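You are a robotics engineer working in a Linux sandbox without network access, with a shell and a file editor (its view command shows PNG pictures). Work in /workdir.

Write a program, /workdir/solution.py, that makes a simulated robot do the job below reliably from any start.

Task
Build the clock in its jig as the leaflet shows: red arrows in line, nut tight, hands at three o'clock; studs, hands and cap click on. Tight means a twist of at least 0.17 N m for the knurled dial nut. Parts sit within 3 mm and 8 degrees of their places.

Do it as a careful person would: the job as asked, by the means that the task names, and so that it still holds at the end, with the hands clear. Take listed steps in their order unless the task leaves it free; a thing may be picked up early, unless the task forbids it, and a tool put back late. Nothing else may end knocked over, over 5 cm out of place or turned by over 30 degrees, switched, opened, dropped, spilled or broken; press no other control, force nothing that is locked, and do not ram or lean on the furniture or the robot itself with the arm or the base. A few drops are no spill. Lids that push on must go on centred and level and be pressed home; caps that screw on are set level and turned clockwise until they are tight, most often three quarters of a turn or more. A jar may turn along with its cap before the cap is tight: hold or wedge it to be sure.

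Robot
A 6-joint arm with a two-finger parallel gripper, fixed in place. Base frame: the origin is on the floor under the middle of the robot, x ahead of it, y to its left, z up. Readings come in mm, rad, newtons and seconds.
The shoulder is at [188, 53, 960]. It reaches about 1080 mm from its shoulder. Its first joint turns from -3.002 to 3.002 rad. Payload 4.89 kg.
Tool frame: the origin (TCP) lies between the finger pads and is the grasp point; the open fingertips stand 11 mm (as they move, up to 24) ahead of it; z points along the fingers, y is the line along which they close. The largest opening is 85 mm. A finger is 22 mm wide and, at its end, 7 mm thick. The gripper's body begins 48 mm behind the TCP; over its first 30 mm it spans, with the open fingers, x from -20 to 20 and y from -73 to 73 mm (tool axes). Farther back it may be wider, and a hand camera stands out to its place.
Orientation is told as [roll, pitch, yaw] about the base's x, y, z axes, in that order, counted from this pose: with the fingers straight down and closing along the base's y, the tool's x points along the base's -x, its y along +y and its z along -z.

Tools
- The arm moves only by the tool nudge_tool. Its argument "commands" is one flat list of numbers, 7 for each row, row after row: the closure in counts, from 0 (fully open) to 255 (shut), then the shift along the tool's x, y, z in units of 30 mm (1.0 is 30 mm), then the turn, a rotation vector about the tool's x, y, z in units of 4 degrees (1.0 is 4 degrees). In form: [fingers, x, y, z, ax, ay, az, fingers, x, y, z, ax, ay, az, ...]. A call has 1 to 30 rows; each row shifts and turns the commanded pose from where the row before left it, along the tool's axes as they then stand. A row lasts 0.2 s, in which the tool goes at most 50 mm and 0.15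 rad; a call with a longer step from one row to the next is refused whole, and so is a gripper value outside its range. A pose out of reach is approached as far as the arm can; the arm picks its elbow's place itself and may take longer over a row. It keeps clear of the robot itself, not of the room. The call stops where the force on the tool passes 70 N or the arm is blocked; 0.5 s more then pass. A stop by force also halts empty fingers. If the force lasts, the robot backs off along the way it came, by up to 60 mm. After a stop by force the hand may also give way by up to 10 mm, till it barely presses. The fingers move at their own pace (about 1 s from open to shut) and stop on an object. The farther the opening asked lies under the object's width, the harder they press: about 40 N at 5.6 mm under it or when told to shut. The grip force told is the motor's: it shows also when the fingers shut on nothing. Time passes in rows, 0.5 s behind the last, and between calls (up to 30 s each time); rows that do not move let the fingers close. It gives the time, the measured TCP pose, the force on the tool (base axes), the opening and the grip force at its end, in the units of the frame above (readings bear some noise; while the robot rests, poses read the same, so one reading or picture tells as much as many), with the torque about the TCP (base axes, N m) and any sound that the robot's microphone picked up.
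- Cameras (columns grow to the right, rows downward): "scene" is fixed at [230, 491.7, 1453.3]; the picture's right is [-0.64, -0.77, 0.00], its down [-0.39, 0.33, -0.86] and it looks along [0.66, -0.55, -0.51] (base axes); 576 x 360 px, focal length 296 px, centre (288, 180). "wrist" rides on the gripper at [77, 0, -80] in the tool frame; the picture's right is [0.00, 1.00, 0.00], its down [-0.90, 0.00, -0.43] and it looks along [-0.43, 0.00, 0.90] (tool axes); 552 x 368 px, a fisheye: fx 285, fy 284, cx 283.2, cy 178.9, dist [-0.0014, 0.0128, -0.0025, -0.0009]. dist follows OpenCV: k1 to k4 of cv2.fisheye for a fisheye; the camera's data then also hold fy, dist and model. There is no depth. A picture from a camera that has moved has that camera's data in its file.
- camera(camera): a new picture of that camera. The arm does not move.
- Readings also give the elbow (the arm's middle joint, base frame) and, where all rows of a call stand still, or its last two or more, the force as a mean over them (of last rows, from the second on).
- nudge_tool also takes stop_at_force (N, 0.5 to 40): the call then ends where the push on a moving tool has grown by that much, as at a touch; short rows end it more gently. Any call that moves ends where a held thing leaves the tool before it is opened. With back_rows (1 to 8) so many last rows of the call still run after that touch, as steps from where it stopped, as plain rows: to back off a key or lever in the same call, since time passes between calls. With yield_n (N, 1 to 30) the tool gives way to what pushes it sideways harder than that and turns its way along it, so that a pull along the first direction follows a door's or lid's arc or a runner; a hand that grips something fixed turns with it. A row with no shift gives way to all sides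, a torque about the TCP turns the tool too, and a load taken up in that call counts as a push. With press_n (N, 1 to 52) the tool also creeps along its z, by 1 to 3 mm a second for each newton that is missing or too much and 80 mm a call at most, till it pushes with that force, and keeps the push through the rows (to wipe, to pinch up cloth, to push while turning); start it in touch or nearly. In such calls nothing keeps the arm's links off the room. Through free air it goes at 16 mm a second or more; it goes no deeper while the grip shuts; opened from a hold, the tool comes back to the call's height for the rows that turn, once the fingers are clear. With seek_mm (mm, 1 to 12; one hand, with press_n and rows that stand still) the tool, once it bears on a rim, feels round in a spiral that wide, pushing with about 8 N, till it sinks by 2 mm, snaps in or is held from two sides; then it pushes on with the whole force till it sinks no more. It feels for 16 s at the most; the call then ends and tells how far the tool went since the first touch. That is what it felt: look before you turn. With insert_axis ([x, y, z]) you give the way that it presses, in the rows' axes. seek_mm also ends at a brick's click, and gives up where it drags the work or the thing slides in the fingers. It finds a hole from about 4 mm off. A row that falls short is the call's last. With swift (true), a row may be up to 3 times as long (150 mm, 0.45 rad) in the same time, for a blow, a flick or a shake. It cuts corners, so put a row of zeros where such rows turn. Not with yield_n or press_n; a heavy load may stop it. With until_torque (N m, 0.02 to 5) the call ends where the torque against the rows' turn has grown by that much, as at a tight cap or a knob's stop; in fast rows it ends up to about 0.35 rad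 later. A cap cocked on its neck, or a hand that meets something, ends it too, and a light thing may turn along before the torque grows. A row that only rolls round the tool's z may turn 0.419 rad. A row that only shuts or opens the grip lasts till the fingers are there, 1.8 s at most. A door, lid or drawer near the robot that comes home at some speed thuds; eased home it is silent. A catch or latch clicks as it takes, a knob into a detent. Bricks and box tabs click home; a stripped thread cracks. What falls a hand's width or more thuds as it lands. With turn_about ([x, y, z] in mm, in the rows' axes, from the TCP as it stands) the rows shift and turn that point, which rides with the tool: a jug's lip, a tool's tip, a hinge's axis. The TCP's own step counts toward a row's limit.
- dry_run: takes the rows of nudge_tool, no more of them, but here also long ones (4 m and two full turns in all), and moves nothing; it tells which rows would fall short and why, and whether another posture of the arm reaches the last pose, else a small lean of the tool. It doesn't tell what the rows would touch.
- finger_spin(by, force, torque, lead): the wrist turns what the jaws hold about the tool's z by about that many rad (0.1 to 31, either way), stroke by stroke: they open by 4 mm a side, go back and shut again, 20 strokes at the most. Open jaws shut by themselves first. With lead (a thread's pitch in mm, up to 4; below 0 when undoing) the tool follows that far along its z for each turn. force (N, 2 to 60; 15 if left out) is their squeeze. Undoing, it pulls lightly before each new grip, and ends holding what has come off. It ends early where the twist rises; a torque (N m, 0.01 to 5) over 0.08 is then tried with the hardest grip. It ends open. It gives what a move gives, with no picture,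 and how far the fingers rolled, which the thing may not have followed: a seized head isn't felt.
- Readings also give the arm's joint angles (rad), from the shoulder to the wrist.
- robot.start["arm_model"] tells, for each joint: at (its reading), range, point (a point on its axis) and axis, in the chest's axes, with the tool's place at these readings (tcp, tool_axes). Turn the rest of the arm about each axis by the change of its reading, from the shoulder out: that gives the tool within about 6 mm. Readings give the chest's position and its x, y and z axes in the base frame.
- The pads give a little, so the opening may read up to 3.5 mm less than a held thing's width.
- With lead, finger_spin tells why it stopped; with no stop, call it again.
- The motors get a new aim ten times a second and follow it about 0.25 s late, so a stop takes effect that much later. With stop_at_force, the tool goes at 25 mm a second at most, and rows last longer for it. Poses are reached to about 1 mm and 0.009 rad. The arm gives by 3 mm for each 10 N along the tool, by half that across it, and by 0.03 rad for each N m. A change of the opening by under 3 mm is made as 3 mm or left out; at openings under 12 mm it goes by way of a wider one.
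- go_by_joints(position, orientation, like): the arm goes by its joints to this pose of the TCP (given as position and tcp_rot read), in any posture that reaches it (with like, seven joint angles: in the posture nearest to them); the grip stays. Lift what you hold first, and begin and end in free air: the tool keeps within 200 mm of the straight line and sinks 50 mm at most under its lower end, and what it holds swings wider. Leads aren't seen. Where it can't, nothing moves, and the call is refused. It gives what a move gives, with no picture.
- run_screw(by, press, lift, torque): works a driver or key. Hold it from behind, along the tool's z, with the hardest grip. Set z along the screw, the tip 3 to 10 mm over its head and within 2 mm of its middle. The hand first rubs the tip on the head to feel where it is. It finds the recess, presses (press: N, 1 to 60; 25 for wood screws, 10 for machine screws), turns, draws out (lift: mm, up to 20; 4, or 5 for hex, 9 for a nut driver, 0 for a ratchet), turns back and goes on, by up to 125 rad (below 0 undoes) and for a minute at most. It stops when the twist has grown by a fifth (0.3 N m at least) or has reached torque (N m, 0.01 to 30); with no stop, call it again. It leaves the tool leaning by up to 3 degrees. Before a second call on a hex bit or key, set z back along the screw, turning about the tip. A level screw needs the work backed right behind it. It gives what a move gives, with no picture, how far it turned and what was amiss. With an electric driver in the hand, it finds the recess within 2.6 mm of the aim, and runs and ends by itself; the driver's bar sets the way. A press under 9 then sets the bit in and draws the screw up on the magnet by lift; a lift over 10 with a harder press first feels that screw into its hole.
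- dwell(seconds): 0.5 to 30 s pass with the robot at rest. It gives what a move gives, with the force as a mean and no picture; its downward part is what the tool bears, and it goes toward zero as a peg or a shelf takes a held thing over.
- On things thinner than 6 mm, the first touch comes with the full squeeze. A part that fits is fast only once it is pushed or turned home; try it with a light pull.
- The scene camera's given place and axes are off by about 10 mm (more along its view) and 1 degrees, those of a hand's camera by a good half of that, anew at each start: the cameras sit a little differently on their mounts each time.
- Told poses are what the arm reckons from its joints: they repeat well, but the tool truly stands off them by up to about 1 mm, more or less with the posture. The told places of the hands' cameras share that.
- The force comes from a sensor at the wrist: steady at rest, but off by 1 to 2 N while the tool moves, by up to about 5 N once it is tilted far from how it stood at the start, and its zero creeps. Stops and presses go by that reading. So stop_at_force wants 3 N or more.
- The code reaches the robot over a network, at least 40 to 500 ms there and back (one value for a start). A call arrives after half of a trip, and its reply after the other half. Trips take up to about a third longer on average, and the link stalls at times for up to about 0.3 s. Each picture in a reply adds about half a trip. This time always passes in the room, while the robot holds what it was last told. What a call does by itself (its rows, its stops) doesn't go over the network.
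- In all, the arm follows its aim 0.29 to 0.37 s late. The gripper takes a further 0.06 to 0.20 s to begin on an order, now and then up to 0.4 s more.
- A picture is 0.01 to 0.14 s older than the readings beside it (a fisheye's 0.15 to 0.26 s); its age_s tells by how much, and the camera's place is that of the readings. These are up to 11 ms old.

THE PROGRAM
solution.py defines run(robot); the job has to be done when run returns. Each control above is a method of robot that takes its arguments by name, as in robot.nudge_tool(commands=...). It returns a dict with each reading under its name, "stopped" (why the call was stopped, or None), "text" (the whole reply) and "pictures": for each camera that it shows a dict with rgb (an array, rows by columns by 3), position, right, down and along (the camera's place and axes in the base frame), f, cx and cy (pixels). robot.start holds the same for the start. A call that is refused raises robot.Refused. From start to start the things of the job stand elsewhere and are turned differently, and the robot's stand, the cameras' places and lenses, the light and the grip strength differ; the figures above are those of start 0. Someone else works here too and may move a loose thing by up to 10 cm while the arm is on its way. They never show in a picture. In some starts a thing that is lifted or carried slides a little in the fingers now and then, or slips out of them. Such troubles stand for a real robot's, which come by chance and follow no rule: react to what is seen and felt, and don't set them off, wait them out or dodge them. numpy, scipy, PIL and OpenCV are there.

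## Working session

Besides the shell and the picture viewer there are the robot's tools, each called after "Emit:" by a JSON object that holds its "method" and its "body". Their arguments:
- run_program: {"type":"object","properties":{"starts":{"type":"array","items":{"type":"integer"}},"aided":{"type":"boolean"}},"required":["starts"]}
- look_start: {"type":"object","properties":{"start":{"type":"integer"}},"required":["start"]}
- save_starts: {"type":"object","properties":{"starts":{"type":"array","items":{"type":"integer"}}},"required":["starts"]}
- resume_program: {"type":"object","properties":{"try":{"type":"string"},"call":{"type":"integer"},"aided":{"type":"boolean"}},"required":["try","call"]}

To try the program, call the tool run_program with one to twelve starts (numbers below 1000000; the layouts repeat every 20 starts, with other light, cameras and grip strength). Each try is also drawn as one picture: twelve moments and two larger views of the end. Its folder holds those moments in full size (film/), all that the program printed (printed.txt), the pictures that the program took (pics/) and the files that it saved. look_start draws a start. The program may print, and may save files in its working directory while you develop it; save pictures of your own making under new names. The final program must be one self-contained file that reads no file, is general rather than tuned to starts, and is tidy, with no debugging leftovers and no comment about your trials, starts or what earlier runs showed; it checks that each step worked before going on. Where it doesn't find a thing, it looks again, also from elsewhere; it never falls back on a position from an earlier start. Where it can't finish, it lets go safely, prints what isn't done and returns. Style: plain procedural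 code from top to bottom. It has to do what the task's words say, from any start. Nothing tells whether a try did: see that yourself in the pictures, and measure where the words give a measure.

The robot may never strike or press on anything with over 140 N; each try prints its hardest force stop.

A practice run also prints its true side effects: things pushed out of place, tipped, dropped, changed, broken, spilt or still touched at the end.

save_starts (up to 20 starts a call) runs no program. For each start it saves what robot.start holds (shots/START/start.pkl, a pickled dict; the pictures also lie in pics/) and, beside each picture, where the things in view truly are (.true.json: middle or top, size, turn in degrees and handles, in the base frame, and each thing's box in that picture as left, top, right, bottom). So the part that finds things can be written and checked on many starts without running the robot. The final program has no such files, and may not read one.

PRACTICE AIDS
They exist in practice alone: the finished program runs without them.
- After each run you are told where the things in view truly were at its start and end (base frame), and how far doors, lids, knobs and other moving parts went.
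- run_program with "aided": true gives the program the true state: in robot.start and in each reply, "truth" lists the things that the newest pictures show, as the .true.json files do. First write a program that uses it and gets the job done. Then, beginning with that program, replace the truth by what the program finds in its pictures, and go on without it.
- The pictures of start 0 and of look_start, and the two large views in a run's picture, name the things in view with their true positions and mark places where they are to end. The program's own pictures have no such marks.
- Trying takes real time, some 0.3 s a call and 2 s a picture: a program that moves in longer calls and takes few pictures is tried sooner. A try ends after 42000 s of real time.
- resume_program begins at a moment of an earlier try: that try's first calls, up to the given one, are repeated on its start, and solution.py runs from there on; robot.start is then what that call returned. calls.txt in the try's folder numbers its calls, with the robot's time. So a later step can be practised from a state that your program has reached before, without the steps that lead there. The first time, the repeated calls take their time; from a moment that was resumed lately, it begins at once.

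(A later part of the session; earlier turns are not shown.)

```bash
cd /workdir && python3 build.py && wc -l src/* solution.py && cat src/a_geometry.py src/b_camera.py src/b_parts.py
```

```text
   178 src/a_geometry.py
    69 src/b_camera.py
    74 src/b_parts.py
    90 src/c_fitting.py
   143 src/c_search.py
    54 src/d_arm.py
   114 src/d_world.py
   151 src/e_motion.py
   252 src/f_looking.py
   254 src/g_grasps.py
   252 src/h_handling.py
   349 src/i_steps.py
  2008 solution.py
  3988 total
from functools import lru_cache
from itertools import product

import cv2
import numpy as np
from scipy.spatial.transform import Rotation

# ---------------------------------------------------------------- poses
# A pose is a 4 x 4 matrix. Lengths are in mm, angles in degrees.

UP = np.array([0.0, 0.0, 1.0])


def pose(place=(0, 0, 0), yaw=0.0, pitch=0.0, roll=0.0):
    T = np.eye(4)
    if yaw or pitch or roll:
        T[:3, :3] = Rotation.from_euler("xyz", [roll, pitch, yaw], degrees=True).as_matrix()
    T[:3, 3] = place
    return T


def inverse(T):
    return np.linalg.inv(T)


def carry(T, points):
    return np.asarray(points, float) @ T[:3, :3].T + T[:3, 3]


def shifted(T, by):
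    return pose(by) @ T


def stepped(T, step):
    """T moved by three shifts and three turns (rad) along the base axes, about its own origin."""
    out = T.copy()
    out[:3, :3] = cv2.Rodrigues(np.array(step[3:6], float))[0] @ T[:3, :3]
    out[:3, 3] += step[:3]
    return out


def turned_about(point, axis, angle):
    """The motion that turns things about an axis through a point."""
    return stepped(pose(point), np.r_[0, 0, 0, np.radians(angle) * np.asarray(axis)]) @ pose(-np.asarray(point))


def turn_between(A, B):
    """The rotation vector (rad, base axes) that leads from A to B."""
    return Rotation.from_matrix(B[:3, :3] @ A[:3, :3].T).as_rotvec()


def angle_between(A, B):
    return np.degrees(np.linalg.norm(turn_between(A, B)))


def gap(A, B):
    return np.linalg.norm(A[:3, 3] - B[:3, 3])


def heading(vector):
    return np.degrees(np.arctan2(vector[1], vector[0]))


def toward(yaw):
    return np.array([np.cos(np.radians(yaw)), np.sin(np.radians(yaw)), 0.0])


def wrap(angle):
    return (angle + 180.0) % 360.0 - 180.0


def tilt_of(T):
    return np.degrees(np.arccos(np.clip(T[2, 2], -1, 1)))


def unit(vectors):
    return vectors / (np.linalg.norm(vectors, axis=-1, keepdims=True) + 1e-12)


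FINGERS_DOWN = pose(pitch=180)


def hand_pose(place, yaw=0.0, pitch=0.0, roll=0.0):
    """A tool pose. At yaw 0 the camera is on the robot's side; pitch below 0 points the fingers ahead."""
    return pose(place, yaw, pitch, roll) @ FINGERS_DOWN


def told_angles(T):
    """A tool pose's roll, pitch and yaw (rad), as the robot tells them."""
    return Rotation.from_matrix((T @ FINGERS_DOWN)[:3, :3]).as_euler("xyz").tolist()


# ---------------------------------------------------------------- shapes
# A shape is a set of convex solids. It is matched to pictures by its edges.


def solid(outline, low, high, weight=1.0, smooth=False, top=None, paint=False, frame=None):
    """An upright prism on an anticlockwise outline. Without height it is a flat mark.

    weight tells how plainly its edges show, paint whether it has the shape's colour.
    """
    outline = np.array(outline, float)
    top = outline if top is None else np.array(top, float)
    n = len(outline)
    flat = high == low
    corners = np.vstack([np.c_[outline, np.full(n, low)], np.c_[top, np.full(n, high + 0.01 * flat)]])
    if frame is not None:
        corners = carry(frame, corners)
    i = np.arange(n)
    j = (i + 1) % n
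    sides = unit(np.cross(corners[j] - corners[i], corners[i + n] - corners[i]))
    lid = UP if frame is None else frame[:3, 2]
    normals = np.vstack([sides, -lid, lid])
    offsets = np.sum(normals * corners[np.r_[i, 0, n]], axis=1)
    crease = 1.0 if flat else 0.4
    edges = [np.c_[i + n, j + n, i, np.full(n, n + 1), np.full(n, crease)]]
    if not flat:
        edges.append(np.c_[i, j, i, np.full(n, n), np.full(n, crease)])
        edges.append(np.c_[i, i + n, (i - 1) % n, i, np.full(n, 0.0 if smooth else crease)])
    return dict(corners=corners, normals=normals, offsets=offsets, edges=np.vstack(edges),
                low=corners.min(axis=0), high=corners.max(axis=0), weight=weight, flat=flat, paint=paint)


def circle(radius, x=0.0, y=0.0):
    angles = np.linspace(0, 2 * np.pi, 72 if radius > 30 else 24, endpoint=False)
    return np.c_[x + radius * np.cos(angles), y + radius * np.sin(angles)]


def disc(radius, low, high, x=0.0, y=0.0, top_radius=None, **options):
    top = None if top_radius is None else circle(top_radius, x, y)
    return solid(circle(radius, x, y), low, high, smooth=True, top=top, **options)


def box(x0, x1, y0, y1, low, high, **options):
    return solid([(x0, y0), (x1, y0), (x1, y1), (x0, y1)], low, high, **options)


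def arrow(base, tip, half_width, level, **options):
    return solid([(base, -half_width), (tip, 0), (base, half_width)], level, level, **options)


def hidden(solids, points, eye):
    """Which points lie in or behind one of the solids, seen from the eye."""
    out = np.zeros(len(points), bool)
    low, high = np.vstack([points, eye]).min(axis=0), np.vstack([points, eye]).max(axis=0)
    for s in solids:
        if s["flat"] or (s["low"] > high).any() or (s["high"] < low).any():
            continue
        start = points @ s["normals"].T - s["offsets"] + 0.05
        slope = (eye - points) @ s["normals"].T
        cross = -start / np.where(np.abs(slope) < 1e-9, 1e-9, slope)
        enter = np.where(slope < 0, cross, 0).max(axis=1).clip(0)
        leave = np.where(slope >= 0, cross, 1).min(axis=1)
        out |= enter < leave
    return out


def edge_points(solids, eye, spacing):
    """Points on the edges that the eye sees, with their directions and weights, in the shape's frame."""
    found = []
    for s in solids:
        if s["weight"] == 0:
            continue
        a, b, one, other = s["edges"][:, :4].astype(int).T
        front = s["normals"] @ eye > s["offsets"]
        weight = np.where(front[one] != front[other], 1.0, s["edges"][:, 4] * front[one]) * s["weight"]
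        if s["flat"]:
            weight = np.full(len(a), s["weight"] * front[-1])
        span = s["corners"][b] - s["corners"][a]
        length = np.linalg.norm(span, axis=1)
        count = np.where(weight > 0, np.ceil(length / spacing), 0).astype(int)
        edge = np.repeat(np.arange(len(a)), count)
        share = (np.arange(len(edge)) - np.repeat(np.cumsum(count) - count, count) + 0.5) / count[edge]
        points = s["corners"][a[edge]] + span[edge] * share[:, None]
        found.append(np.c_[points, unit(span[edge]), weight[edge] * length[edge] / count[edge]])
    found = np.vstack(found)
    found = found[~hidden(solids, found[:, :3], eye)]
    return found[:, :3], found[:, 3:6], found[:, 6]
# ---------------------------------------------------------------- the wrist camera

# How the camera truly sits against its told place: three shifts and three turns.
mount = np.zeros(6)


def new_view(picture, tool, opening):
    left, _, right = np.linalg.svd(np.array([picture["right"], picture["down"], picture["along"]], float).T)
    told = np.eye(4)
    told[:3, :3] = left @ right
    told[:3, 3] = picture["position"]
    rgb = np.asarray(picture["rgb"], np.uint8)
    return dict(rgb=rgb, smooth=cv2.GaussianBlur(rgb.astype(np.float32), (0, 0), 0.6), told=told, tool=tool, opening=opening,
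                focal=np.array([picture["f"], picture["fy"]]), dist=np.array(picture["dist"]),
                centre=np.array([picture["cx"], picture["cy"]]))


def camera_pose(view, error=None):
    return view["told"] @ stepped(np.eye(4), mount if error is None else error)


def eye_of(view):
    return camera_pose(view)[:3, 3]


def project(view, points, error=None):
    q = carry(inverse(camera_pose(view, error)), points)
    off_axis = np.hypot(q[..., 0], q[..., 1]) + 1e-9
    angle = np.arctan2(off_axis, q[..., 2])
    bent = angle * np.polyval(np.r_[view["dist"][::-1], 1], np.minimum(angle, 1.6) ** 2)
    return q[..., :2] * (bent / off_axis)[..., None] * view["focal"] + view["centre"]


def sample(image, pixels):
    pixels = pixels.astype(np.float32)
    return cv2.remap(image, pixels[..., 0], pixels[..., 1], cv2.INTER_LINEAR, borderMode=cv2.BORDER_REPLICATE)


@lru_cache(maxsize=64)
def gripper_solids(opening, margin=0.0):
    """The fingers, their links and the body, in the tool's frame."""
    half, tip = opening / 2, fingertip(opening)
    parts = []
    for side in (0, 180):
        # Outlines are given in the tool's y and z and are drawn out along its x.
        frame = pose(yaw=side) @ pose(yaw=90, roll=90)
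        pad = [(half, tip + margin), (half, tip - 38), (half + 8 + margin, tip - 38),
               (half + 8 + margin, tip + margin)]
        back = [(half + 6, tip - 6), (half + 6, tip - 40), (half + 24 + margin, tip - 40), (half + 9 + margin, tip - 6)]
        links = [(half, tip - 36), (4, -85), (70, -95), (max(66, half + 34), tip - 58), (half + 24, tip - 36)]
        parts += [solid(pad, -11 - margin, 11 + margin, frame=frame), solid(back, -9 - margin, 9 + margin, frame=frame),
                  solid(links, -20 - margin, 20 + margin, frame=frame)]
    return parts + [box(-24, 24, -40, 40, -90, -46)]


def fingertip(opening):
    """How far the fingertips stand ahead of the TCP."""
    return 11 + np.sqrt(57.5 ** 2 - (opening / 2 - 5.6) ** 2) - 44.1


def in_sight(view, points, margin=1.5):
    """Which points lie inside the picture and not behind the gripper."""
    pixels = project(view, points)
    rows, columns = view["rgb"].shape[:2]
    inside = (pixels > 3).all(axis=1) & (pixels < [columns - 4, rows - 4]).all(axis=1)
    inside &= np.linalg.norm(pixels - view["centre"], axis=1) < 300
    to_tool = inverse(view["tool"])
    return inside & ~hidden(gripper_solids(view["opening"], margin), carry(to_tool, points),
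                            carry(to_tool, eye_of(view)))
# ---------------------------------------------------------------- the things of the job

# Heights over the floor.
TABLE, PLATE, DIAL_FACE, SHAFT_TIP = 740.0, 748.0, 774.0, 805.0
# How high over the dial the nut rests on its thread before it is turned.
NUT_ON_THREAD = 5.7


def shape(solids, spacing=1.0, shading=0.5, paint="red", rests=(), turn=30, turned=False):
    """rests: how it can lie, the usual way first; turn: the step of yaw in a search; turned: it is alike all round its z."""
    corners = np.vstack([part["corners"] for part in solids])
    middle = (corners.min(axis=0) + corners.max(axis=0)) / 2
    rests = [shifted(T, -carry(T, middle) * [1, 1, 0] - carry(T, corners)[:, 2].min() * UP) for T in rests]
    return dict(solids=solids, spacing=spacing, shading=shading, paint=paint, rests=rests, turn=turn, turned=turned,
                middle=middle, corners=corners, size=np.linalg.norm((corners - middle)[:, :2], axis=1).max())


UPRIGHT, ON_ITS_SIDE, UPSIDE_DOWN = pose(), pose(pitch=90), pose(roll=180)
ON_EDGE = [pose(roll=90), pose(roll=-90)]


def clock_hand(hole, half_width, length, paint):
    blade = [(5.5, -half_width), (length - 8, -half_width), (length, 0), (length - 8, half_width), (5.5, half_width)]
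    solids = [disc(6.6, 0, 7, paint=True), disc(hole, 7, 7), disc(hole, 0, 0, frame=UPSIDE_DOWN),
              solid(blade, 5.6, 7, paint=True)]
    return shape(solids, 0.7, 0.15, paint, [pose(pitch=np.degrees(5.6 / (length - 6.6))), UPSIDE_DOWN, *ON_EDGE], 6)


# The jig's and the board's origins lie on their tops; x points to twelve o'clock.
JIG = shape([box(-87.5, 125.5, -87.5, 87.5, -8, 0), arrow(98, 122, 14, 0.3, weight=2, paint=True),
             *[disc(3.8, 0.4, 0.4, x, y, weight=2) for x in (-76, 76) for y in (-76, 76)],
             *[disc(8, 0, 20, *70 * toward(a)[:2], weight=0.5) for a in (0, 90, 180, 270)],
             *[box(*corners, 0, 9, weight=0.3) for corners in [
                 (-37.5, -29.5, -37.5, 37.5), (-29.5, 29.5, 29.5, 37.5), (-29.5, 29.5, -37.5, -29.5),
                 (29.5, 37.5, 14, 37.5), (29.5, 37.5, -37.5, -14)]]], 2.0, 0.5, "red", [UPRIGHT])
BOARD = shape([box(-72, 52, -125, 75, -8, 0, paint=True), box(-15, 25, 41, 59, 0, 18, weight=0.5),
               *[disc(6, 0, 8, -50, y, weight=0.5) for y in (-85, -40, 5, 50)],
               *[disc(3, 8, 8, -50, y) for y in (-85, -40, 5, 50)],
               box(-8, 8, -31, -23, 0, 14, weight=0), box(13, 21, -103, -87, 0, 14, weight=0)],
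              2.0, 0.5, "wood", [UPRIGHT], 5)
MOVEMENT = shape([box(-27.6, 27.6, -27.6, 27.6, 0, 18), arrow(14, 26.2, 8.2, 18.2, weight=2, paint=True),
                  box(-25.1, -13.9, -22.1, 22.1, 18.2, 18.2), disc(4.85, 18, 38), disc(3.65, 38, 45),
                  disc(2.45, 45, 52), disc(1.5, 52, 57)], 0.7, 0.5, "red",
                 [UPRIGHT, ON_ITS_SIDE, pose(pitch=-90), *ON_EDGE], 10)
# The hanger's origin is the underside of its big hole; x points to its tail.
HANGER = shape([solid([(-12, -7.5), (-7.5, -12), (30.5, -12), (30.5, 12), (-7.5, 12), (-12, 7.5)], 0, 1.5),
                box(29, 30.5, -12, 12, -17, 0),
                solid([(29, -12), (44, -12), (52, -4), (52, 4), (44, 12), (29, 12)], -17, -15.5),
                disc(5.1, 1.5, 1.5), disc(5.1, 0, 0, frame=UPSIDE_DOWN),
                disc(2.8, -15.5, -15.5, x=43), disc(2.8, 17, 17, x=43, frame=UPSIDE_DOWN)],
               1.0, 1.0, "red", [pose(pitch=-22.5), UPSIDE_DOWN, *ON_EDGE], 10)
STUD_HOLES = [70 * toward(a) for a in (0, -90, 180, 90)]
DIAL = shape([disc(85, 0, 6, paint=True), arrow(44.5, 56.3, 6.2, 6.3, weight=2), disc(5.15, 6, 6),
              *[disc(3.3, 6, 6, *hole[:2]) for hole in STUD_HOLES]], 1.5, 0.3, "blue", [UPRIGHT], 360)
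DIAL_REST = shape([disc(48, -28, 0)])
NUT = shape([disc(11.85, 0, 9, paint=True), disc(5.1, 9, 9, weight=0.5), disc(5.1, 0, 0, weight=0.5, frame=UPSIDE_DOWN)],
            0.7, 0.3, "brass", [UPRIGHT, ON_ITS_SIDE], turned=True)
# A stud's origin is the underside of its head.
STUD = shape([disc(6.9, 0, 9.6, paint=True), disc(6.9, 9.6, 12, top_radius=3.9, paint=True), disc(2.8, -5.6, 0, paint=True)],
             0.7, 0.3, "brass", [ON_ITS_SIDE, UPSIDE_DOWN], turned=True)
CAP = shape([disc(6.45, 0, 8.3, paint=True), disc(6.45, 8.3, 10.8, top_radius=5.1, paint=True),
             disc(1.6, 0, 0, frame=UPSIDE_DOWN)], 0.7, 0.3, "red", [UPRIGHT, ON_ITS_SIDE, UPSIDE_DOWN], turned=True)
# The leaflet's origin is the middle of its foot; it leans back along x.
LEAFLET = shape([solid([(0, 0), (3, 0), (127, 265), (124, 265)], -210, 210, frame=pose(roll=90)),
                 solid([(2, 0), (193, 0), (126, 265)], -210, 210, weight=0, frame=pose(roll=90))], 4.0, 0.6)
LEAFLET_FOOT = shape([box(0, 15, -210, 210, 0, 0, paint=True)], 4.0, 0.6, "white")
# The table with the partition behind it and the wall beside it, from the jig's origin.
ROOM = shape([box(-232, 600, -800, 660, -60, -8), box(460, 600, -800, 900, -8, 600), box(-900, 600, -900, -700, -8, 900)])

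# The loose things, in the order in which they are searched for.
BRASS_STUDS = ["brass stud A", "brass stud B", "brass stud C"]
FORMS = {"board": BOARD, "dial": DIAL, "movement": MOVEMENT, "hour hand": clock_hand(3.7, 3.6, 44.5, "yellow"),
         "minute hand": clock_hand(2.6, 3.0, 60.5, "orange"), "nut": NUT, "cap": CAP,
         **{name: STUD for name in BRASS_STUDS}, "white stud": dict(STUD, paint="white", shading=0.6), "hanger": HANGER}
```

```bash
cd /workdir && cat src/c_fitting.py src/c_search.py
```

```text
# ---------------------------------------------------------------- matching shapes to pictures


def edge_strength(step, colour, level, shading):
    """How strongly a step between two colours speaks for an edge.

    A change of hue counts in full. A change of brightness, which may be a shadow, counts by the share `shading`.
    """
    hue = np.cross(step, colour) / level ** 2
    return np.concatenate([hue, shading * step.sum(axis=-1, keepdims=True) / (np.sqrt(3) * level)], axis=-1)


def trace_edges(view, shape, T, reach, blockers=()):
    """Look across each edge of the shape for the nearest clear edge in the picture."""
    eye = eye_of(view)
    distance = np.linalg.norm(eye - T[:3, 3])
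    local, along, weight = edge_points(shape["solids"], carry(inverse(T), eye), max(distance / 140, shape["spacing"]))
    points = carry(T, local)
    keep = in_sight(view, points) & ~hidden(blockers, points, eye)
    seen = weight[keep].sum() / max(weight.sum(), 1e-9)
    if keep.sum() < 4:
        return None
    local, along, weight, points = local[keep], along[keep], weight[keep], points[keep]
    pixels = project(view, points)
    tangent = project(view, carry(T, local + 0.1 * along)) - pixels
    weight = weight * np.linalg.norm(tangent, axis=1) * 10
    across = unit(tangent)[:, ::-1] * [1, -1]
    offsets = np.arange(-reach - 1.5, reach + 1.6, 0.5)
    line = pixels[:, None] + across[:, None] * offsets[None, :, None]
    sideways = unit(tangent)[:, None] * 0.8
    before, after = sample(view["smooth"], line - sideways), sample(view["smooth"], line + sideways)
    colours = (before + after) / 2
    level = np.linalg.norm(colours, axis=2).mean(axis=1)[:, None, None] + 30
    middle = colours[:, 2:-2]
    strength = np.linalg.norm(edge_strength((colours[:, 4:] - colours[:, :-4]), middle, level, shape["shading"]), axis=2)
    crosswise = np.linalg.norm(edge_strength((after - before)[:, 2:-2] * 1.25, middle, level, shape["shading"]), axis=2)
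    offsets = offsets[2:-2]
    left, centre, right = strength[:, :-2], strength[:, 1:-1], strength[:, 2:]
    clear = (centre >= left) & (centre >= right) & (centre > 1.3 * crosswise[:, 1:-1])
    merit = clear * np.sqrt(centre) * np.exp(-0.5 * (offsets[1:-1] / (0.8 * reach)) ** 2)
    row, best = np.arange(len(pixels)), merit.argmax(axis=1)
    bend = (2 * centre - left - right)[row, best] + 1e-9
    offset = offsets[1:-1][best] + 0.25 * np.clip((right - left)[row, best] / bend, -1, 1)
    peak = (centre * clear)[row, best]
    return dict(view=view, local=local, across=across, target=pixels + across * offset[:, None], miss=offset,
                weight=weight, trust=peak ** 2 / (peak ** 2 + 0.03 ** 2), seen=seen)


def edge_misses(traces, T, error=None):
    return np.concatenate([np.sum((project(t["view"], carry(T, t["local"]), error) - t["target"]) * t["across"], axis=1)
                           for t in traces])


def solve_robustly(misses, start, weight, prior, spread, scale):
    """Gauss-Newton steps on misses(x) in pixels, with outliers weighed down and x held near the prior."""
    x = start.copy()
    nudges = np.diag(np.minimum(spread, 1.0) * 1e-3)
    for _ in range(3):
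        now = misses(x)
        slopes = np.stack([(misses(x + n) - now) / n.sum() for n in nudges], axis=1)
        w = weight / (1 + (now / scale) ** 2) ** 2
        hold = np.diag(1 / spread ** 2)
        x -= np.linalg.solve(slopes.T @ (slopes * w[:, None]) + hold, slopes.T @ (w * now) + hold @ (x - prior))
    return x


def support(traces):
    """The share of a shape's edges that the pictures bear out."""
    total = sum(t["weight"].sum() for t in traces)
    return sum((t["weight"] * t["trust"] * np.exp(-0.5 * (t["miss"] / 0.9) ** 2)).sum() for t in traces) / max(total, 1e-9)


def fit(views, shape, T, spread, reaches=(5, 3, 2, 2), blockers=(), axes=np.eye(3)):
    """Refine a pose. spread: how far it may be off, in mm and degrees, along and about the axes.

    Returns the pose, the share of its edges in sight that is borne out, and the share that is in sight.
    """
    def moved(x):
        turn = axes @ x[3:]
        return stepped(T, np.r_[axes @ x[:3], turn - shape["turned"] * (turn @ T[:3, 2]) * T[:3, 2]])

    spread = np.array(spread, float) * [1, 1, 1, *[np.pi / 180] * 3]
    step, traces = np.zeros(6), []
    for reach in (*reaches, None):
        traces = [t for t in (trace_edges(v, shape, moved(step), reach or 2, blockers) for v in views) if t]
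        if not traces or reach is None:
            break
        weight = np.concatenate([t["weight"] * t["trust"] for t in traces]) / 4
        step = solve_robustly(lambda x: edge_misses(traces, moved(x)), step, weight, 0 * step, spread, 0.5 * reach)
    return moved(step), support(traces), max((t["seen"] for t in traces), default=0.0)
# ---------------------------------------------------------------- searching pictures for shapes

# The table's colour as this camera shows it.
cast = np.ones(3)


def free_pixels(view):
    """A mask of the picture without the gripper, the borders and the lens's dark corners."""
    if "free" not in view:
        mask = np.zeros(view["rgb"].shape[:2], np.uint8)
        cv2.circle(mask, tuple(int(c) for c in view["centre"]), 300, 1, -1)
        mask[:3], mask[-3:], mask[:, :3], mask[:, -3:] = 0, 0, 0, 0
        for part in gripper_solids(view["opening"], 3.0)[:-1]:
            outline = project(view, carry(view["tool"], part["corners"]))
            cv2.fillConvexPoly(mask, cv2.convexHull(outline.astype(np.int32)), 0)
        view["free"] = mask
    return view["free"]


def learn_cast(views):
    """Take the commonest greyish colour at table height for neutral."""
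    area = np.stack(np.meshgrid(np.arange(500, 800, 6.0), np.arange(-600, 350, 6.0), [TABLE]), axis=-1)[:, :, 0]
    found = []
    for view in views:
        pixels = project(view, area)
        found.append(sample(view["rgb"], pixels)[sample(free_pixels(view), pixels) > 0])
    found = np.vstack(found).astype(float) + 1
    found /= found.mean(axis=1, keepdims=True)
    cast[:] = np.median(found[np.ptp(found, axis=1) < 0.45], axis=0)


# Each paint's hue, how far that may stray, and its least saturation.
HUES = dict(red=(358, 16, 0.35), orange=(22, 11, 0.35), brass=(42, 16, 0.35), yellow=(54, 14, 0.25), wood=(35, 25, 0.1),
            blue=(225, 60, 0.1))


def paint_map(view, paint):
    """How much each pixel looks like the paint, from 0 to 1."""
    if paint not in view:
        balanced = np.minimum(view["rgb"] / cast, 255 / cast.max()) if paint == "yellow" else view["rgb"] / cast
        hue, saturation, value = cv2.split(cv2.cvtColor(balanced.astype(np.float32), cv2.COLOR_RGB2HSV))
        saturation = saturation * value / (value + 6)
        if paint in HUES:
            middle, width, least = HUES[paint]
            view[paint] = np.exp(-(wrap(hue - middle) / width) ** 4) * np.clip((saturation - least) / 0.45, 0, 1)
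        else:
            low = np.clip(value * (1 - saturation), 0, 255)
            usual = cv2.medianBlur(low[::4, ::4].astype(np.uint8), 25).astype(np.float32)
            usual = cv2.resize(usual, low.shape[::-1]) + 1
            lighter = np.clip((low - usual) / np.clip(0.5 * (255 - usual), 15, 0.4 * usual + 15), 0, 1)
            view[paint] = lighter * np.clip(2 - saturation / 0.17, 0, 1)
    return view[paint]


def top_maps(views, area, height, cell, form, blockers):
    """Seen from above at one height over the ground, merged over the views: the edges' doubled directions, and the paint."""
    x0, x1, y0, y1 = area
    size = int((x1 - x0) / cell / 8) * 8, int((y1 - y0) / cell / 8) * 8
    coarse = np.stack(np.meshgrid(x0 + cell * (np.arange(0, size[0], 8) + 3.5), y0 + cell * (np.arange(0, size[1], 8) + 3.5),
                                  [height], indexing="ij"), axis=-1)[:, :, 0]
    coarse[..., 2] += ground(coarse)
    total = np.zeros((*size, 4), np.float32)
    for view in views:
        rays = eye_of(view) - coarse
        distance = np.linalg.norm(rays, axis=-1)
        worth = (rays[..., 2] / distance) ** 4 * (300 / distance) ** 3
        worth[worth > 0.004] *= ~hidden(blockers, coarse[worth > 0.004], eye_of(view))
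        pixels, weight = (cv2.resize(a.astype(np.float32), size[::-1]) for a in (project(view, coarse), worth))
        weight *= cv2.erode(sample(free_pixels(view), pixels), np.ones((5, 5)))
        rows, columns = np.nonzero(weight > 0.004)
        if len(rows) == 0:
            continue
        window = np.s_[rows.min():rows.max() + 1, columns.min():columns.max() + 1]
        colour = cv2.GaussianBlur(sample(view["rgb"], pixels[window]).astype(np.float32), (0, 0), 0.8)
        level_of = np.linalg.norm(colour, axis=2, keepdims=True) + 30
        dx, dy = (edge_strength(cv2.Sobel(colour, -1, *order) / 4, colour, level_of, form["shading"])
                  for order in ((0, 1), (1, 0)))
        xx, yy, xy = (np.einsum("ijk,ijk->ij", a, b) for a, b in ((dx, dx), (dy, dy), (dx, dy)))
        strength = xx + yy + 0.035 ** 2
        paint = sample(paint_map(view, form["paint"]), pixels[window])
        layers = np.dstack([(xx - yy) / strength, 2 * xy / strength, paint, np.ones_like(paint)])
        total[window] += layers * weight[window][..., None]
    return total[..., :3] / (total[..., 3:] + 0.004)


def top_template(form, T, cell, half):
    """What top_maps would show of a shape that lies at the origin."""
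    points, along, weight = edge_points(form["solids"], carry(inverse(T), 1e4 * UP), cell / 2)
    along = along @ T[:3, :3].T
    weight = weight * np.linalg.norm(along[:, :2], axis=1)
    doubled = 2 * np.arctan2(along[:, 1], along[:, 0])
    template = np.zeros((2 * half + 1, 2 * half + 1, 3), np.float32)
    rows, columns = (np.round(carry(T, points)[:, :2] / cell).astype(int) + half).T
    np.add.at(template, (rows, columns), -np.c_[np.cos(doubled), np.sin(doubled), 0 * doubled] * weight[:, None] / weight.sum())
    inside = np.zeros(template.shape[:2], np.uint8)
    for part in form["solids"]:
        if part["paint"]:
            outline = (carry(T, part["corners"])[:, 1::-1] / cell + half) * 16
            cv2.fillConvexPoly(inside, cv2.convexHull(outline.astype(np.int32)), 1, shift=4)
    around = cv2.dilate(inside, np.ones((9, 9))) - cv2.dilate(inside, np.ones((3, 3)))
    template[..., 2] = inside / max(inside.sum(), 1) - around / max(around.sum(), 1)
    return template


def search(views, form, lying, area, height, cell, yaws, count, blur=0.7, blockers=()):
    """The likeliest poses of a shape in an area, best first, each with its score.

    lying is its pose on the ground at the origin without a turn; height is where it shows best.
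    """
    maps = top_maps(views, area, height, cell, form, blockers)
    maps[..., :2] = cv2.GaussianBlur(maps[..., :2], (0, 0), blur) * max(1.0, blur)
    extent = max(np.linalg.norm(carry(lying, part["corners"])[:, :2], axis=1).max() for part in form["solids"])
    half = int(extent / cell) + 6
    best, best_yaw = np.full(maps.shape[:2], -1.0, np.float32), np.zeros(maps.shape[:2])
    for yaw in yaws:
        template = top_template(form, pose(yaw=yaw) @ lying, cell, half)
        score = sum(cv2.filter2D(maps[..., k], -1, template[..., k], borderType=cv2.BORDER_CONSTANT) for k in range(3))
        best_yaw[score > best] = yaw
        best = np.maximum(best, score)
    found = []
    for _ in range(count):
        row, column = np.unravel_index(best.argmax(), best.shape)
        place = np.array([area[0] + row * cell, area[2] + column * cell, 0.0])
        found.append((pose(place + ground(place) * UP, best_yaw[row, column]) @ lying, best[row, column]))
        cv2.circle(best, (int(column), int(row)), int(max(0.5 * extent, 11) / cell), -1.0, -1)
    return found


def paint_share(views, form, T, blockers=()):
    """How much of the shape's painted parts shows that paint; a middling share if it has none."""
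    parts = [part["corners"] for part in form["solids"] if part["paint"]]
    if not parts:
        return 0.4
    inner = [share * corners + (1 - share) * corners.mean(axis=0) for corners in parts for share in (0.3, 0.6)]
    points = carry(T, np.vstack(inner))
    total = weight = 1e-9
    for view in views:
        seen = points[in_sight(view, points) & ~hidden(blockers, points, eye_of(view))]
        if len(seen):
            nearness = np.linalg.norm(eye_of(view) - T[:3, 3]) ** -2
            total += nearness * sample(paint_map(view, form["paint"]), project(view, seen)[None]).sum()
            weight += nearness * len(seen)
    return total / (weight + 1e-8)
```

```bash
cd /workdir && cat src/d_arm.py src/d_world.py src/e_motion.py
```

```text
# ---------------------------------------------------------------- the arm's build

SHOULDER = np.array([60.0, 0.0, 960.0])
UPPER_ARM, FOREARM, SIDE_OFFSET, WRIST_LINK, HAND_LENGTH = 425.0, 392.0, 134.0, 100.0, 242.0

# aim: the commanded tool pose; tool: the measured one; counts: the commanded closure;
# wrist: 1, or -1 while the wrist is folded over, which lets the hand come in low and pointing outward;
# held: the name of the held part; grip: its pose in the tool's frame; load: balls that fill it;
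# looks: the pictures that show it so; first_grip: its pose before them; width: the opening at which it is held;
# snapped: whether it was heard to click on; offsets: the camera's told places in the tool's frame.
arm = dict(aim=None, tool=None, counts=0.0, reply=None, wrist=1, held=None, grip=None, load=(), looks=[],
           first_grip=None, width=-1.0, snapped=False, offsets=[])


def cross(a, b):
    return np.array([a[1] * b[2] - a[2] * b[1], a[2] * b[0] - a[0] * b[2], a[0] * b[1] - a[1] * b[0]])


def arm_posture(place, ahead):
    """The arm's build for a TCP place and a finger direction."""
    wrist = place - HAND_LENGTH * ahead
    span = np.linalg.norm((wrist - SHOULDER)[:2])
    swing = heading(wrist - SHOULDER) - np.degrees(np.arcsin(min(1.0, SIDE_OFFSET / span)))
    outward, left = toward(swing), toward(swing + 90)
    link = unit(cross(ahead, left)) * arm["wrist"]
    bend = wrist - WRIST_LINK * link
    forearm_end = bend - SIDE_OFFSET * left
    stretch = np.linalg.norm(forearm_end - SHOULDER)
    along = (forearm_end - SHOULDER) / stretch
    share = min((stretch ** 2 + UPPER_ARM ** 2 - FOREARM ** 2) / (2 * stretch), UPPER_ARM)
    elbow = SHOULDER + along * share + cross(along, left) * np.sqrt(UPPER_ARM ** 2 - share ** 2)
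    forearm_dip, link_dip = (heading((v @ outward, -v[2])) for v in (forearm_end - elbow, link))
    return dict(wrist=wrist, bend=bend, forearm_end=forearm_end, elbow=elbow, link=link, left=left, span=span,
                stretch=stretch, fold=wrap(link_dip - forearm_dip + 10) - 10)


def wrist_roll(T):
    """The last joint's angle at a tool pose."""
    link = arm_posture(T[:3, 3], T[:3, 2])["link"]
    return np.degrees(np.arctan2(link @ T[:3, 1], -link @ T[:3, 0]))


def rolled_pose(place, ahead, roll):
    """The tool pose with this finger direction and this angle of the last joint."""
    link = arm_posture(place, ahead)["link"]
    T = pose(place)
    T[:3, :3] = np.c_[-link, cross(ahead, -link), ahead]
    return T @ pose(yaw=roll)


def within_reach(T):
    posture = arm_posture(T[:3, 3], T[:3, 2])
    return (230 < posture["stretch"] < UPPER_ARM + FOREARM - 12 and posture["span"] > 230 and -175 < posture["fold"] < 148
            and abs(wrist_roll(T)) < 169 and abs(T[:3, 2] @ posture["left"]) < 0.96)
# ---------------------------------------------------------------- what stands where, and keeping clear of it

# world: the things whose poses are known; lost: where the others were last; built: the parts in the clock;
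# handled: the parts that have been in the fingers, and so may have come to lie any way up.
world, lost, built, handled = {}, {}, [], set()


def placed(form, T):
    """A shape's solids at a pose."""
    solids = []
    for part in form["solids"]:
        normals, corners = part["normals"] @ T[:3, :3].T, carry(T, part["corners"])
        solids.append(dict(part, corners=corners, normals=normals, offsets=part["offsets"] + normals @ T[:3, 3],
                           low=corners.min(axis=0), high=corners.max(axis=0)))
    return solids


def remember(name, form, T):
    solids = [part for part in placed(form, T) if not part["flat"]]
    world[name] = dict(form=form, pose=T, solids=solids, low=np.min([s["low"] for s in solids], axis=0),
                       high=np.max([s["high"] for s in solids], axis=0))


def forget(name):
    lost[name] = world.pop(name)["pose"]


def pose_of(name):
    return world[name]["pose"]


def ground(points):
    """The height of the table, or of the plate or dial on it, under the points."""
    level = np.full(np.shape(points)[:-1], TABLE)
    for name in {"jig", "board", "dial", "dial rest" if "dial" in built else "dial"} & set(world):
        plate = world[name]["solids"][0]
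        over = (points @ plate["normals"][:-2].T < plate["offsets"][:-2]).all(axis=-1)
        level[over] = np.maximum(level[over], plate["corners"][len(plate["corners"]) // 2:, 2].mean())
    return level


def middle_of(name):
    return carry(pose_of(name), world[name]["form"]["middle"])


def solids_but(*names):
    return [s for name, thing in world.items() if name not in names for s in thing["solids"]]


def chain(start, end, count, mirror=((1, 1),)):
    """Balls (x, y, z, radius) along a line, with their mirror images in x and y."""
    return np.vstack([np.linspace(start, end, count) * [sx, sy, 1, 1] for sx, sy in mirror])


@lru_cache(maxsize=None)
def hand_balls(width):
    """Balls that fill the gripper and its camera, in the tool's frame."""
    half, tip = width / 2, fingertip(width)
    both, four = ((1, 1), (1, -1)), ((1, 1), (1, -1), (-1, 1), (-1, -1))
    knuckle = (6, 53.5 + 11 * (width / 85) ** 2, -65 - 0.2 * max(width - 24, 0), 9)
    return np.vstack([
        *[chain((-10.5, half + y, tip - z, 0.5), (10.5, half + y, tip - z, 0.5), 7, both)
          for y, z in ((0.5, 0.5), (3.5, 0.5), (6.5, 0.5), (0.5, 4), (6.5, 4), (0.5, 8), (7, 8), (0.5, 13), (7, 13))],
        chain((7, half + 4, tip - 16, 4), (7, half + 4, tip - 36, 4), 4, four),
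        chain((4, half + 6, tip - 15, 5), (4, half + 15, tip - 38, 10), 4, four),
        chain((6, half + 18, tip - 46, 9), knuckle, 4, four),
        chain(knuckle, (6, 32, -92, 10), 3, four),
        chain((12, half + 8, tip - 47, 8), (12, 14, -75, 8), 4, four),
        chain((0, 0, -70, 22), (0, 20, -72, 22), 2, both),
        [(*40 * toward(a)[:2], -88, 15) for a in range(0, 360, 45)],
        chain((0, 0, -110, 46), (0, 0, -290, 52), 6),
        chain((82, 0, -91, 24), (50, 0, -110, 24), 3)])


def filling(form, T):
    """Small balls that fill a shape at a pose."""
    step = max(4.0, form["size"] / 7)
    low, high = form["corners"].min(axis=0), form["corners"].max(axis=0)
    sides = [np.linspace(a, b, int((b - a) / step) + 2) for a, b in zip(low, high)]
    grid = np.array(list(product(*sides)))
    depth = np.min([(grid @ s["normals"].T - s["offsets"]).max(axis=1) for s in form["solids"]], axis=0)
    return np.c_[carry(T, grid), np.ones(len(grid))][depth < step / 2]


def body_balls(T, width, load=()):
    """The hand, what it holds, the wrist and the forearm at a tool pose."""
    local = np.vstack([hand_balls(round(width)), np.reshape(load, (-1, 4))])
    posture = arm_posture(T[:3, 3], T[:3, 2])
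    bend, end, elbow = posture["bend"], posture["forearm_end"], posture["elbow"]
    return np.vstack([np.c_[carry(T, local[:, :3]), local[:, 3]],
                      np.linspace([*posture["wrist"], 58], [*bend, 70], 3),
                      np.linspace([*bend, 70], [*end, 86], 3), np.linspace([*end, 70], [*elbow, 65], 5)])


def clearance(balls, but=(), enough=12.0, above=1):
    """The least room between the balls and the known things. Room above a thing counts `above` times."""
    least = enough
    reach = balls[:, 3:] + enough
    lows, highs = balls[:, :3] - reach, balls[:, :3] + reach
    for name, thing in world.items():
        if name in but:
            continue
        near = balls[((highs > thing["low"]) & (lows < thing["high"])).all(axis=1)]
        for s in thing["solids"] if len(near) else ():
            rooms = (near[:, :3] @ s["normals"].T - s["offsets"] - near[:, 3:]) * np.where(s["normals"][:, 2] > 0.95, above, 1)
            least = min(least, rooms.max(axis=1).min())
    return least


def room_along(poses, width, load=(), but=(), enough=12.0, above=1):
    """The least room that the arm has on its way through the poses; far below zero if one is out of reach."""
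    if not all(within_reach(T) for T in poses):
        return -1000.0
    return clearance(np.vstack([body_balls(T, width, load) for T in poses]), but, enough, above)
# ---------------------------------------------------------------- moving the arm


class Setback(Exception):
    """A step did not go as it should."""


class DeadEnd(Setback):
    """Trying again would not help."""


def note(reply):
    arm["reply"] = reply
    arm["tool"] = hand_pose(reply["position"], *np.degrees(reply["tcp_rot"][::-1]))
    arm["wrist"] = 1 if reply["joint angles"][5] > 0 else -1
    arm["snapped"] |= "snap" in str(reply.get("heard"))
    return reply


def opening():
    return arm["reply"]["grip_width"]


def counts_for(width):
    return float(np.clip((85.2 - width) / 0.3341, 0, 255))


def raised(T, by):
    return shifted(T, by * UP)


def between(A, B, share):
    """A pose on the straight way from A to B. Wide turns go the way round that the last joint allows."""
    turn = wrist_roll(B) - wrist_roll(A)
    if angle_between(A, B) < 25 and abs(turn) < 180:
        return stepped(A, np.r_[B[:3, 3] - A[:3, 3], turn_between(A, B)] * share)
    mixed = A + (B - A) * share
    return rolled_pose(mixed[:3, 3], unit(mixed[:3, 2]), wrist_roll(A) + turn * share)


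def line_to(start, goal, step=35.0, turn=7.0):
    count = int(max(1, np.ceil(gap(start, goal) / step), np.ceil(angle_between(start, goal) / turn)))
    while True:
        poses = [between(start, goal, i / count) for i in range(count + 1)]
        if max(angle_between(A, B) for A, B in zip(poses, poses[1:])) < 1.15 * turn or count > 150:
            return poses[1:]
        count += 1 + count // 4


def rows_for(poses, counts):
    rows, last = [], arm["aim"]
    for T, closure in zip(poses, counts):
        step = inverse(last) @ T
        rows += [closure, *(step[:3, 3] / 30), *(Rotation.from_matrix(step[:3, :3]).as_rotvec(degrees=True) / 4)]
        last = T
    return [float(x) for x in rows]


def follow(robot, poses, counts=None, **options):
    """Send the tool through the poses, a row each. True if it got to the last one unhindered."""
    counts = np.broadcast_to(arm["counts"] if counts is None else counts, len(poses))
    for first in range(0, len(poses), 30):
        part = slice(first, first + 30)
        reply = note(robot.nudge_tool(commands=rows_for(poses[part], counts[part]), **options))
        arm["aim"], arm["counts"] = poses[part][-1], counts[part][-1]
        hindered = reply["stopped"] or gap(arm["aim"], arm["tool"]) > 10 or angle_between(arm["aim"], arm["tool"]) > 4
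        if hindered or "press_n" in options:
            arm["aim"] = arm["tool"]
            return not hindered
    return True


def go(robot, goal, step=35.0, turn=7.0, **options):
    return follow(robot, line_to(arm["aim"], goal, step, turn), **options)


def set_fingers(robot, width):
    if abs(counts_for(width) - arm["counts"]) > 1:
        follow(robot, [arm["aim"]] * 2, counts_for(width))


def rest(robot):
    return note(robot.dwell(seconds=0.5))


def route(start, goal):
    """Poses that lead from start to goal clear of everything: straight, or up, across and down."""
    width, load = opening(), arm["load"]
    wanted = min(10.0, room_along([start, goal], width, load) - 0.5)
    ways = [[goal]]
    lower, higher = sorted([start[2, 3], goal[2, 3]])
    for height in sorted({max(lower, h) for h in (higher, higher + 25, higher + 60, 920.0, 1000.0, 1100.0)}):
        over_start, over_goal = (raised(T, max(0.0, height - T[2, 3])) for T in (start, goal))
        middle = (start[:3, 3] + goal[:3, 3]) / 2
        bearing = heading(middle - SHOULDER)
        ahead = -UP if arm["wrist"] > 0 else unit(toward(bearing) - UP / 2)
        upright = rolled_pose(SHOULDER * [1, 1, 0] + (540 + 100 * ahead[0]) * toward(bearing) + max(height, 880) * UP, ahead,
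                              (wrist_roll(start) + wrist_roll(goal)) / 2)
        ways += [[over_start, over_goal, goal], [over_start, upright, over_goal, goal], [upright, goal]]
    for way in ways:
        poses = []
        for corner in way:
            last = poses[-1] if poses else start
            if gap(last, corner) + angle_between(last, corner) > 0.01:
                poses += line_to(last, corner) + [corner] * 2
        steps = list(zip([start] + poses, poses))
        passed = poses + [between(A, B, 0.5) for A, B in steps] + [goal]
        midway = [T for T in passed if min(gap(T, start), gap(T, goal)) > 45]
        if (all(angle_between(A, B) < 8.4 for A, B in steps) and room_along(passed, width, load) >= max(wanted, -20)
                and (wanted >= 10 or not midway or room_along(midway, width, load) >= 10)):
            return poses or [goal]
    return None


def travel(robot, goal):
    poses = route(arm["aim"], goal)
    if poses is None:
        raise Setback("there is no clear way")
    if not follow(robot, poses):
        raise Setback(f"the arm was stopped on its way ({arm['reply']['stopped']})")


def fold_wrist(robot, side):
    """Bring the wrist to its usual side (1) or fold it over (-1), high up, by way of the fingers pointing left."""
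    if arm["wrist"] == side:
        return
    centre = SHOULDER + [420, 0, 140]
    swing = -np.degrees(np.arcsin(SIDE_OFFSET / 420))
    ahead = unit(toward(swing + 90 - 25 * side) - 0.05 * UP)
    gate = rolled_pose(centre + HAND_LENGTH * ahead, ahead, 0)
    travel(robot, gate)
    beyond = turned_about(centre, UP, 50 * side) @ gate
    like = np.array(rest(robot)["joint angles"]) * [1, 1, 1, 1, 1, -1, 1]
    note(robot.go_by_joints(position=beyond[:3, 3].tolist(), orientation=told_angles(beyond), like=like.tolist()))
    arm["aim"] = arm["tool"]
    if arm["wrist"] != side:
        raise Setback("the wrist did not fold")


def look(robot):
    """A wrist picture of the arm at rest in free air, or barely touching."""
    rest(robot)
    view = new_view(robot.camera(camera="wrist")["pictures"]["wrist"], arm["tool"], opening())
    # The camera's place is told more finely than the tool's, so the tool's is worked out from it.
    arm["offsets"].append(inverse(view["tool"]) @ view["told"])
    offset = pose(np.mean(arm["offsets"], axis=0)[:3, 3])
    offset[:3, :3] = Rotation.from_matrix(np.array(arm["offsets"])[:, :3, :3]).mean().as_matrix()
    arm["tool"] = view["tool"] = view["told"] @ inverse(offset)
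    if gap(arm["aim"], arm["tool"]) > 1.5 or angle_between(arm["aim"], arm["tool"]) > 0.7:
        arm["aim"] = arm["tool"]
    return view
```

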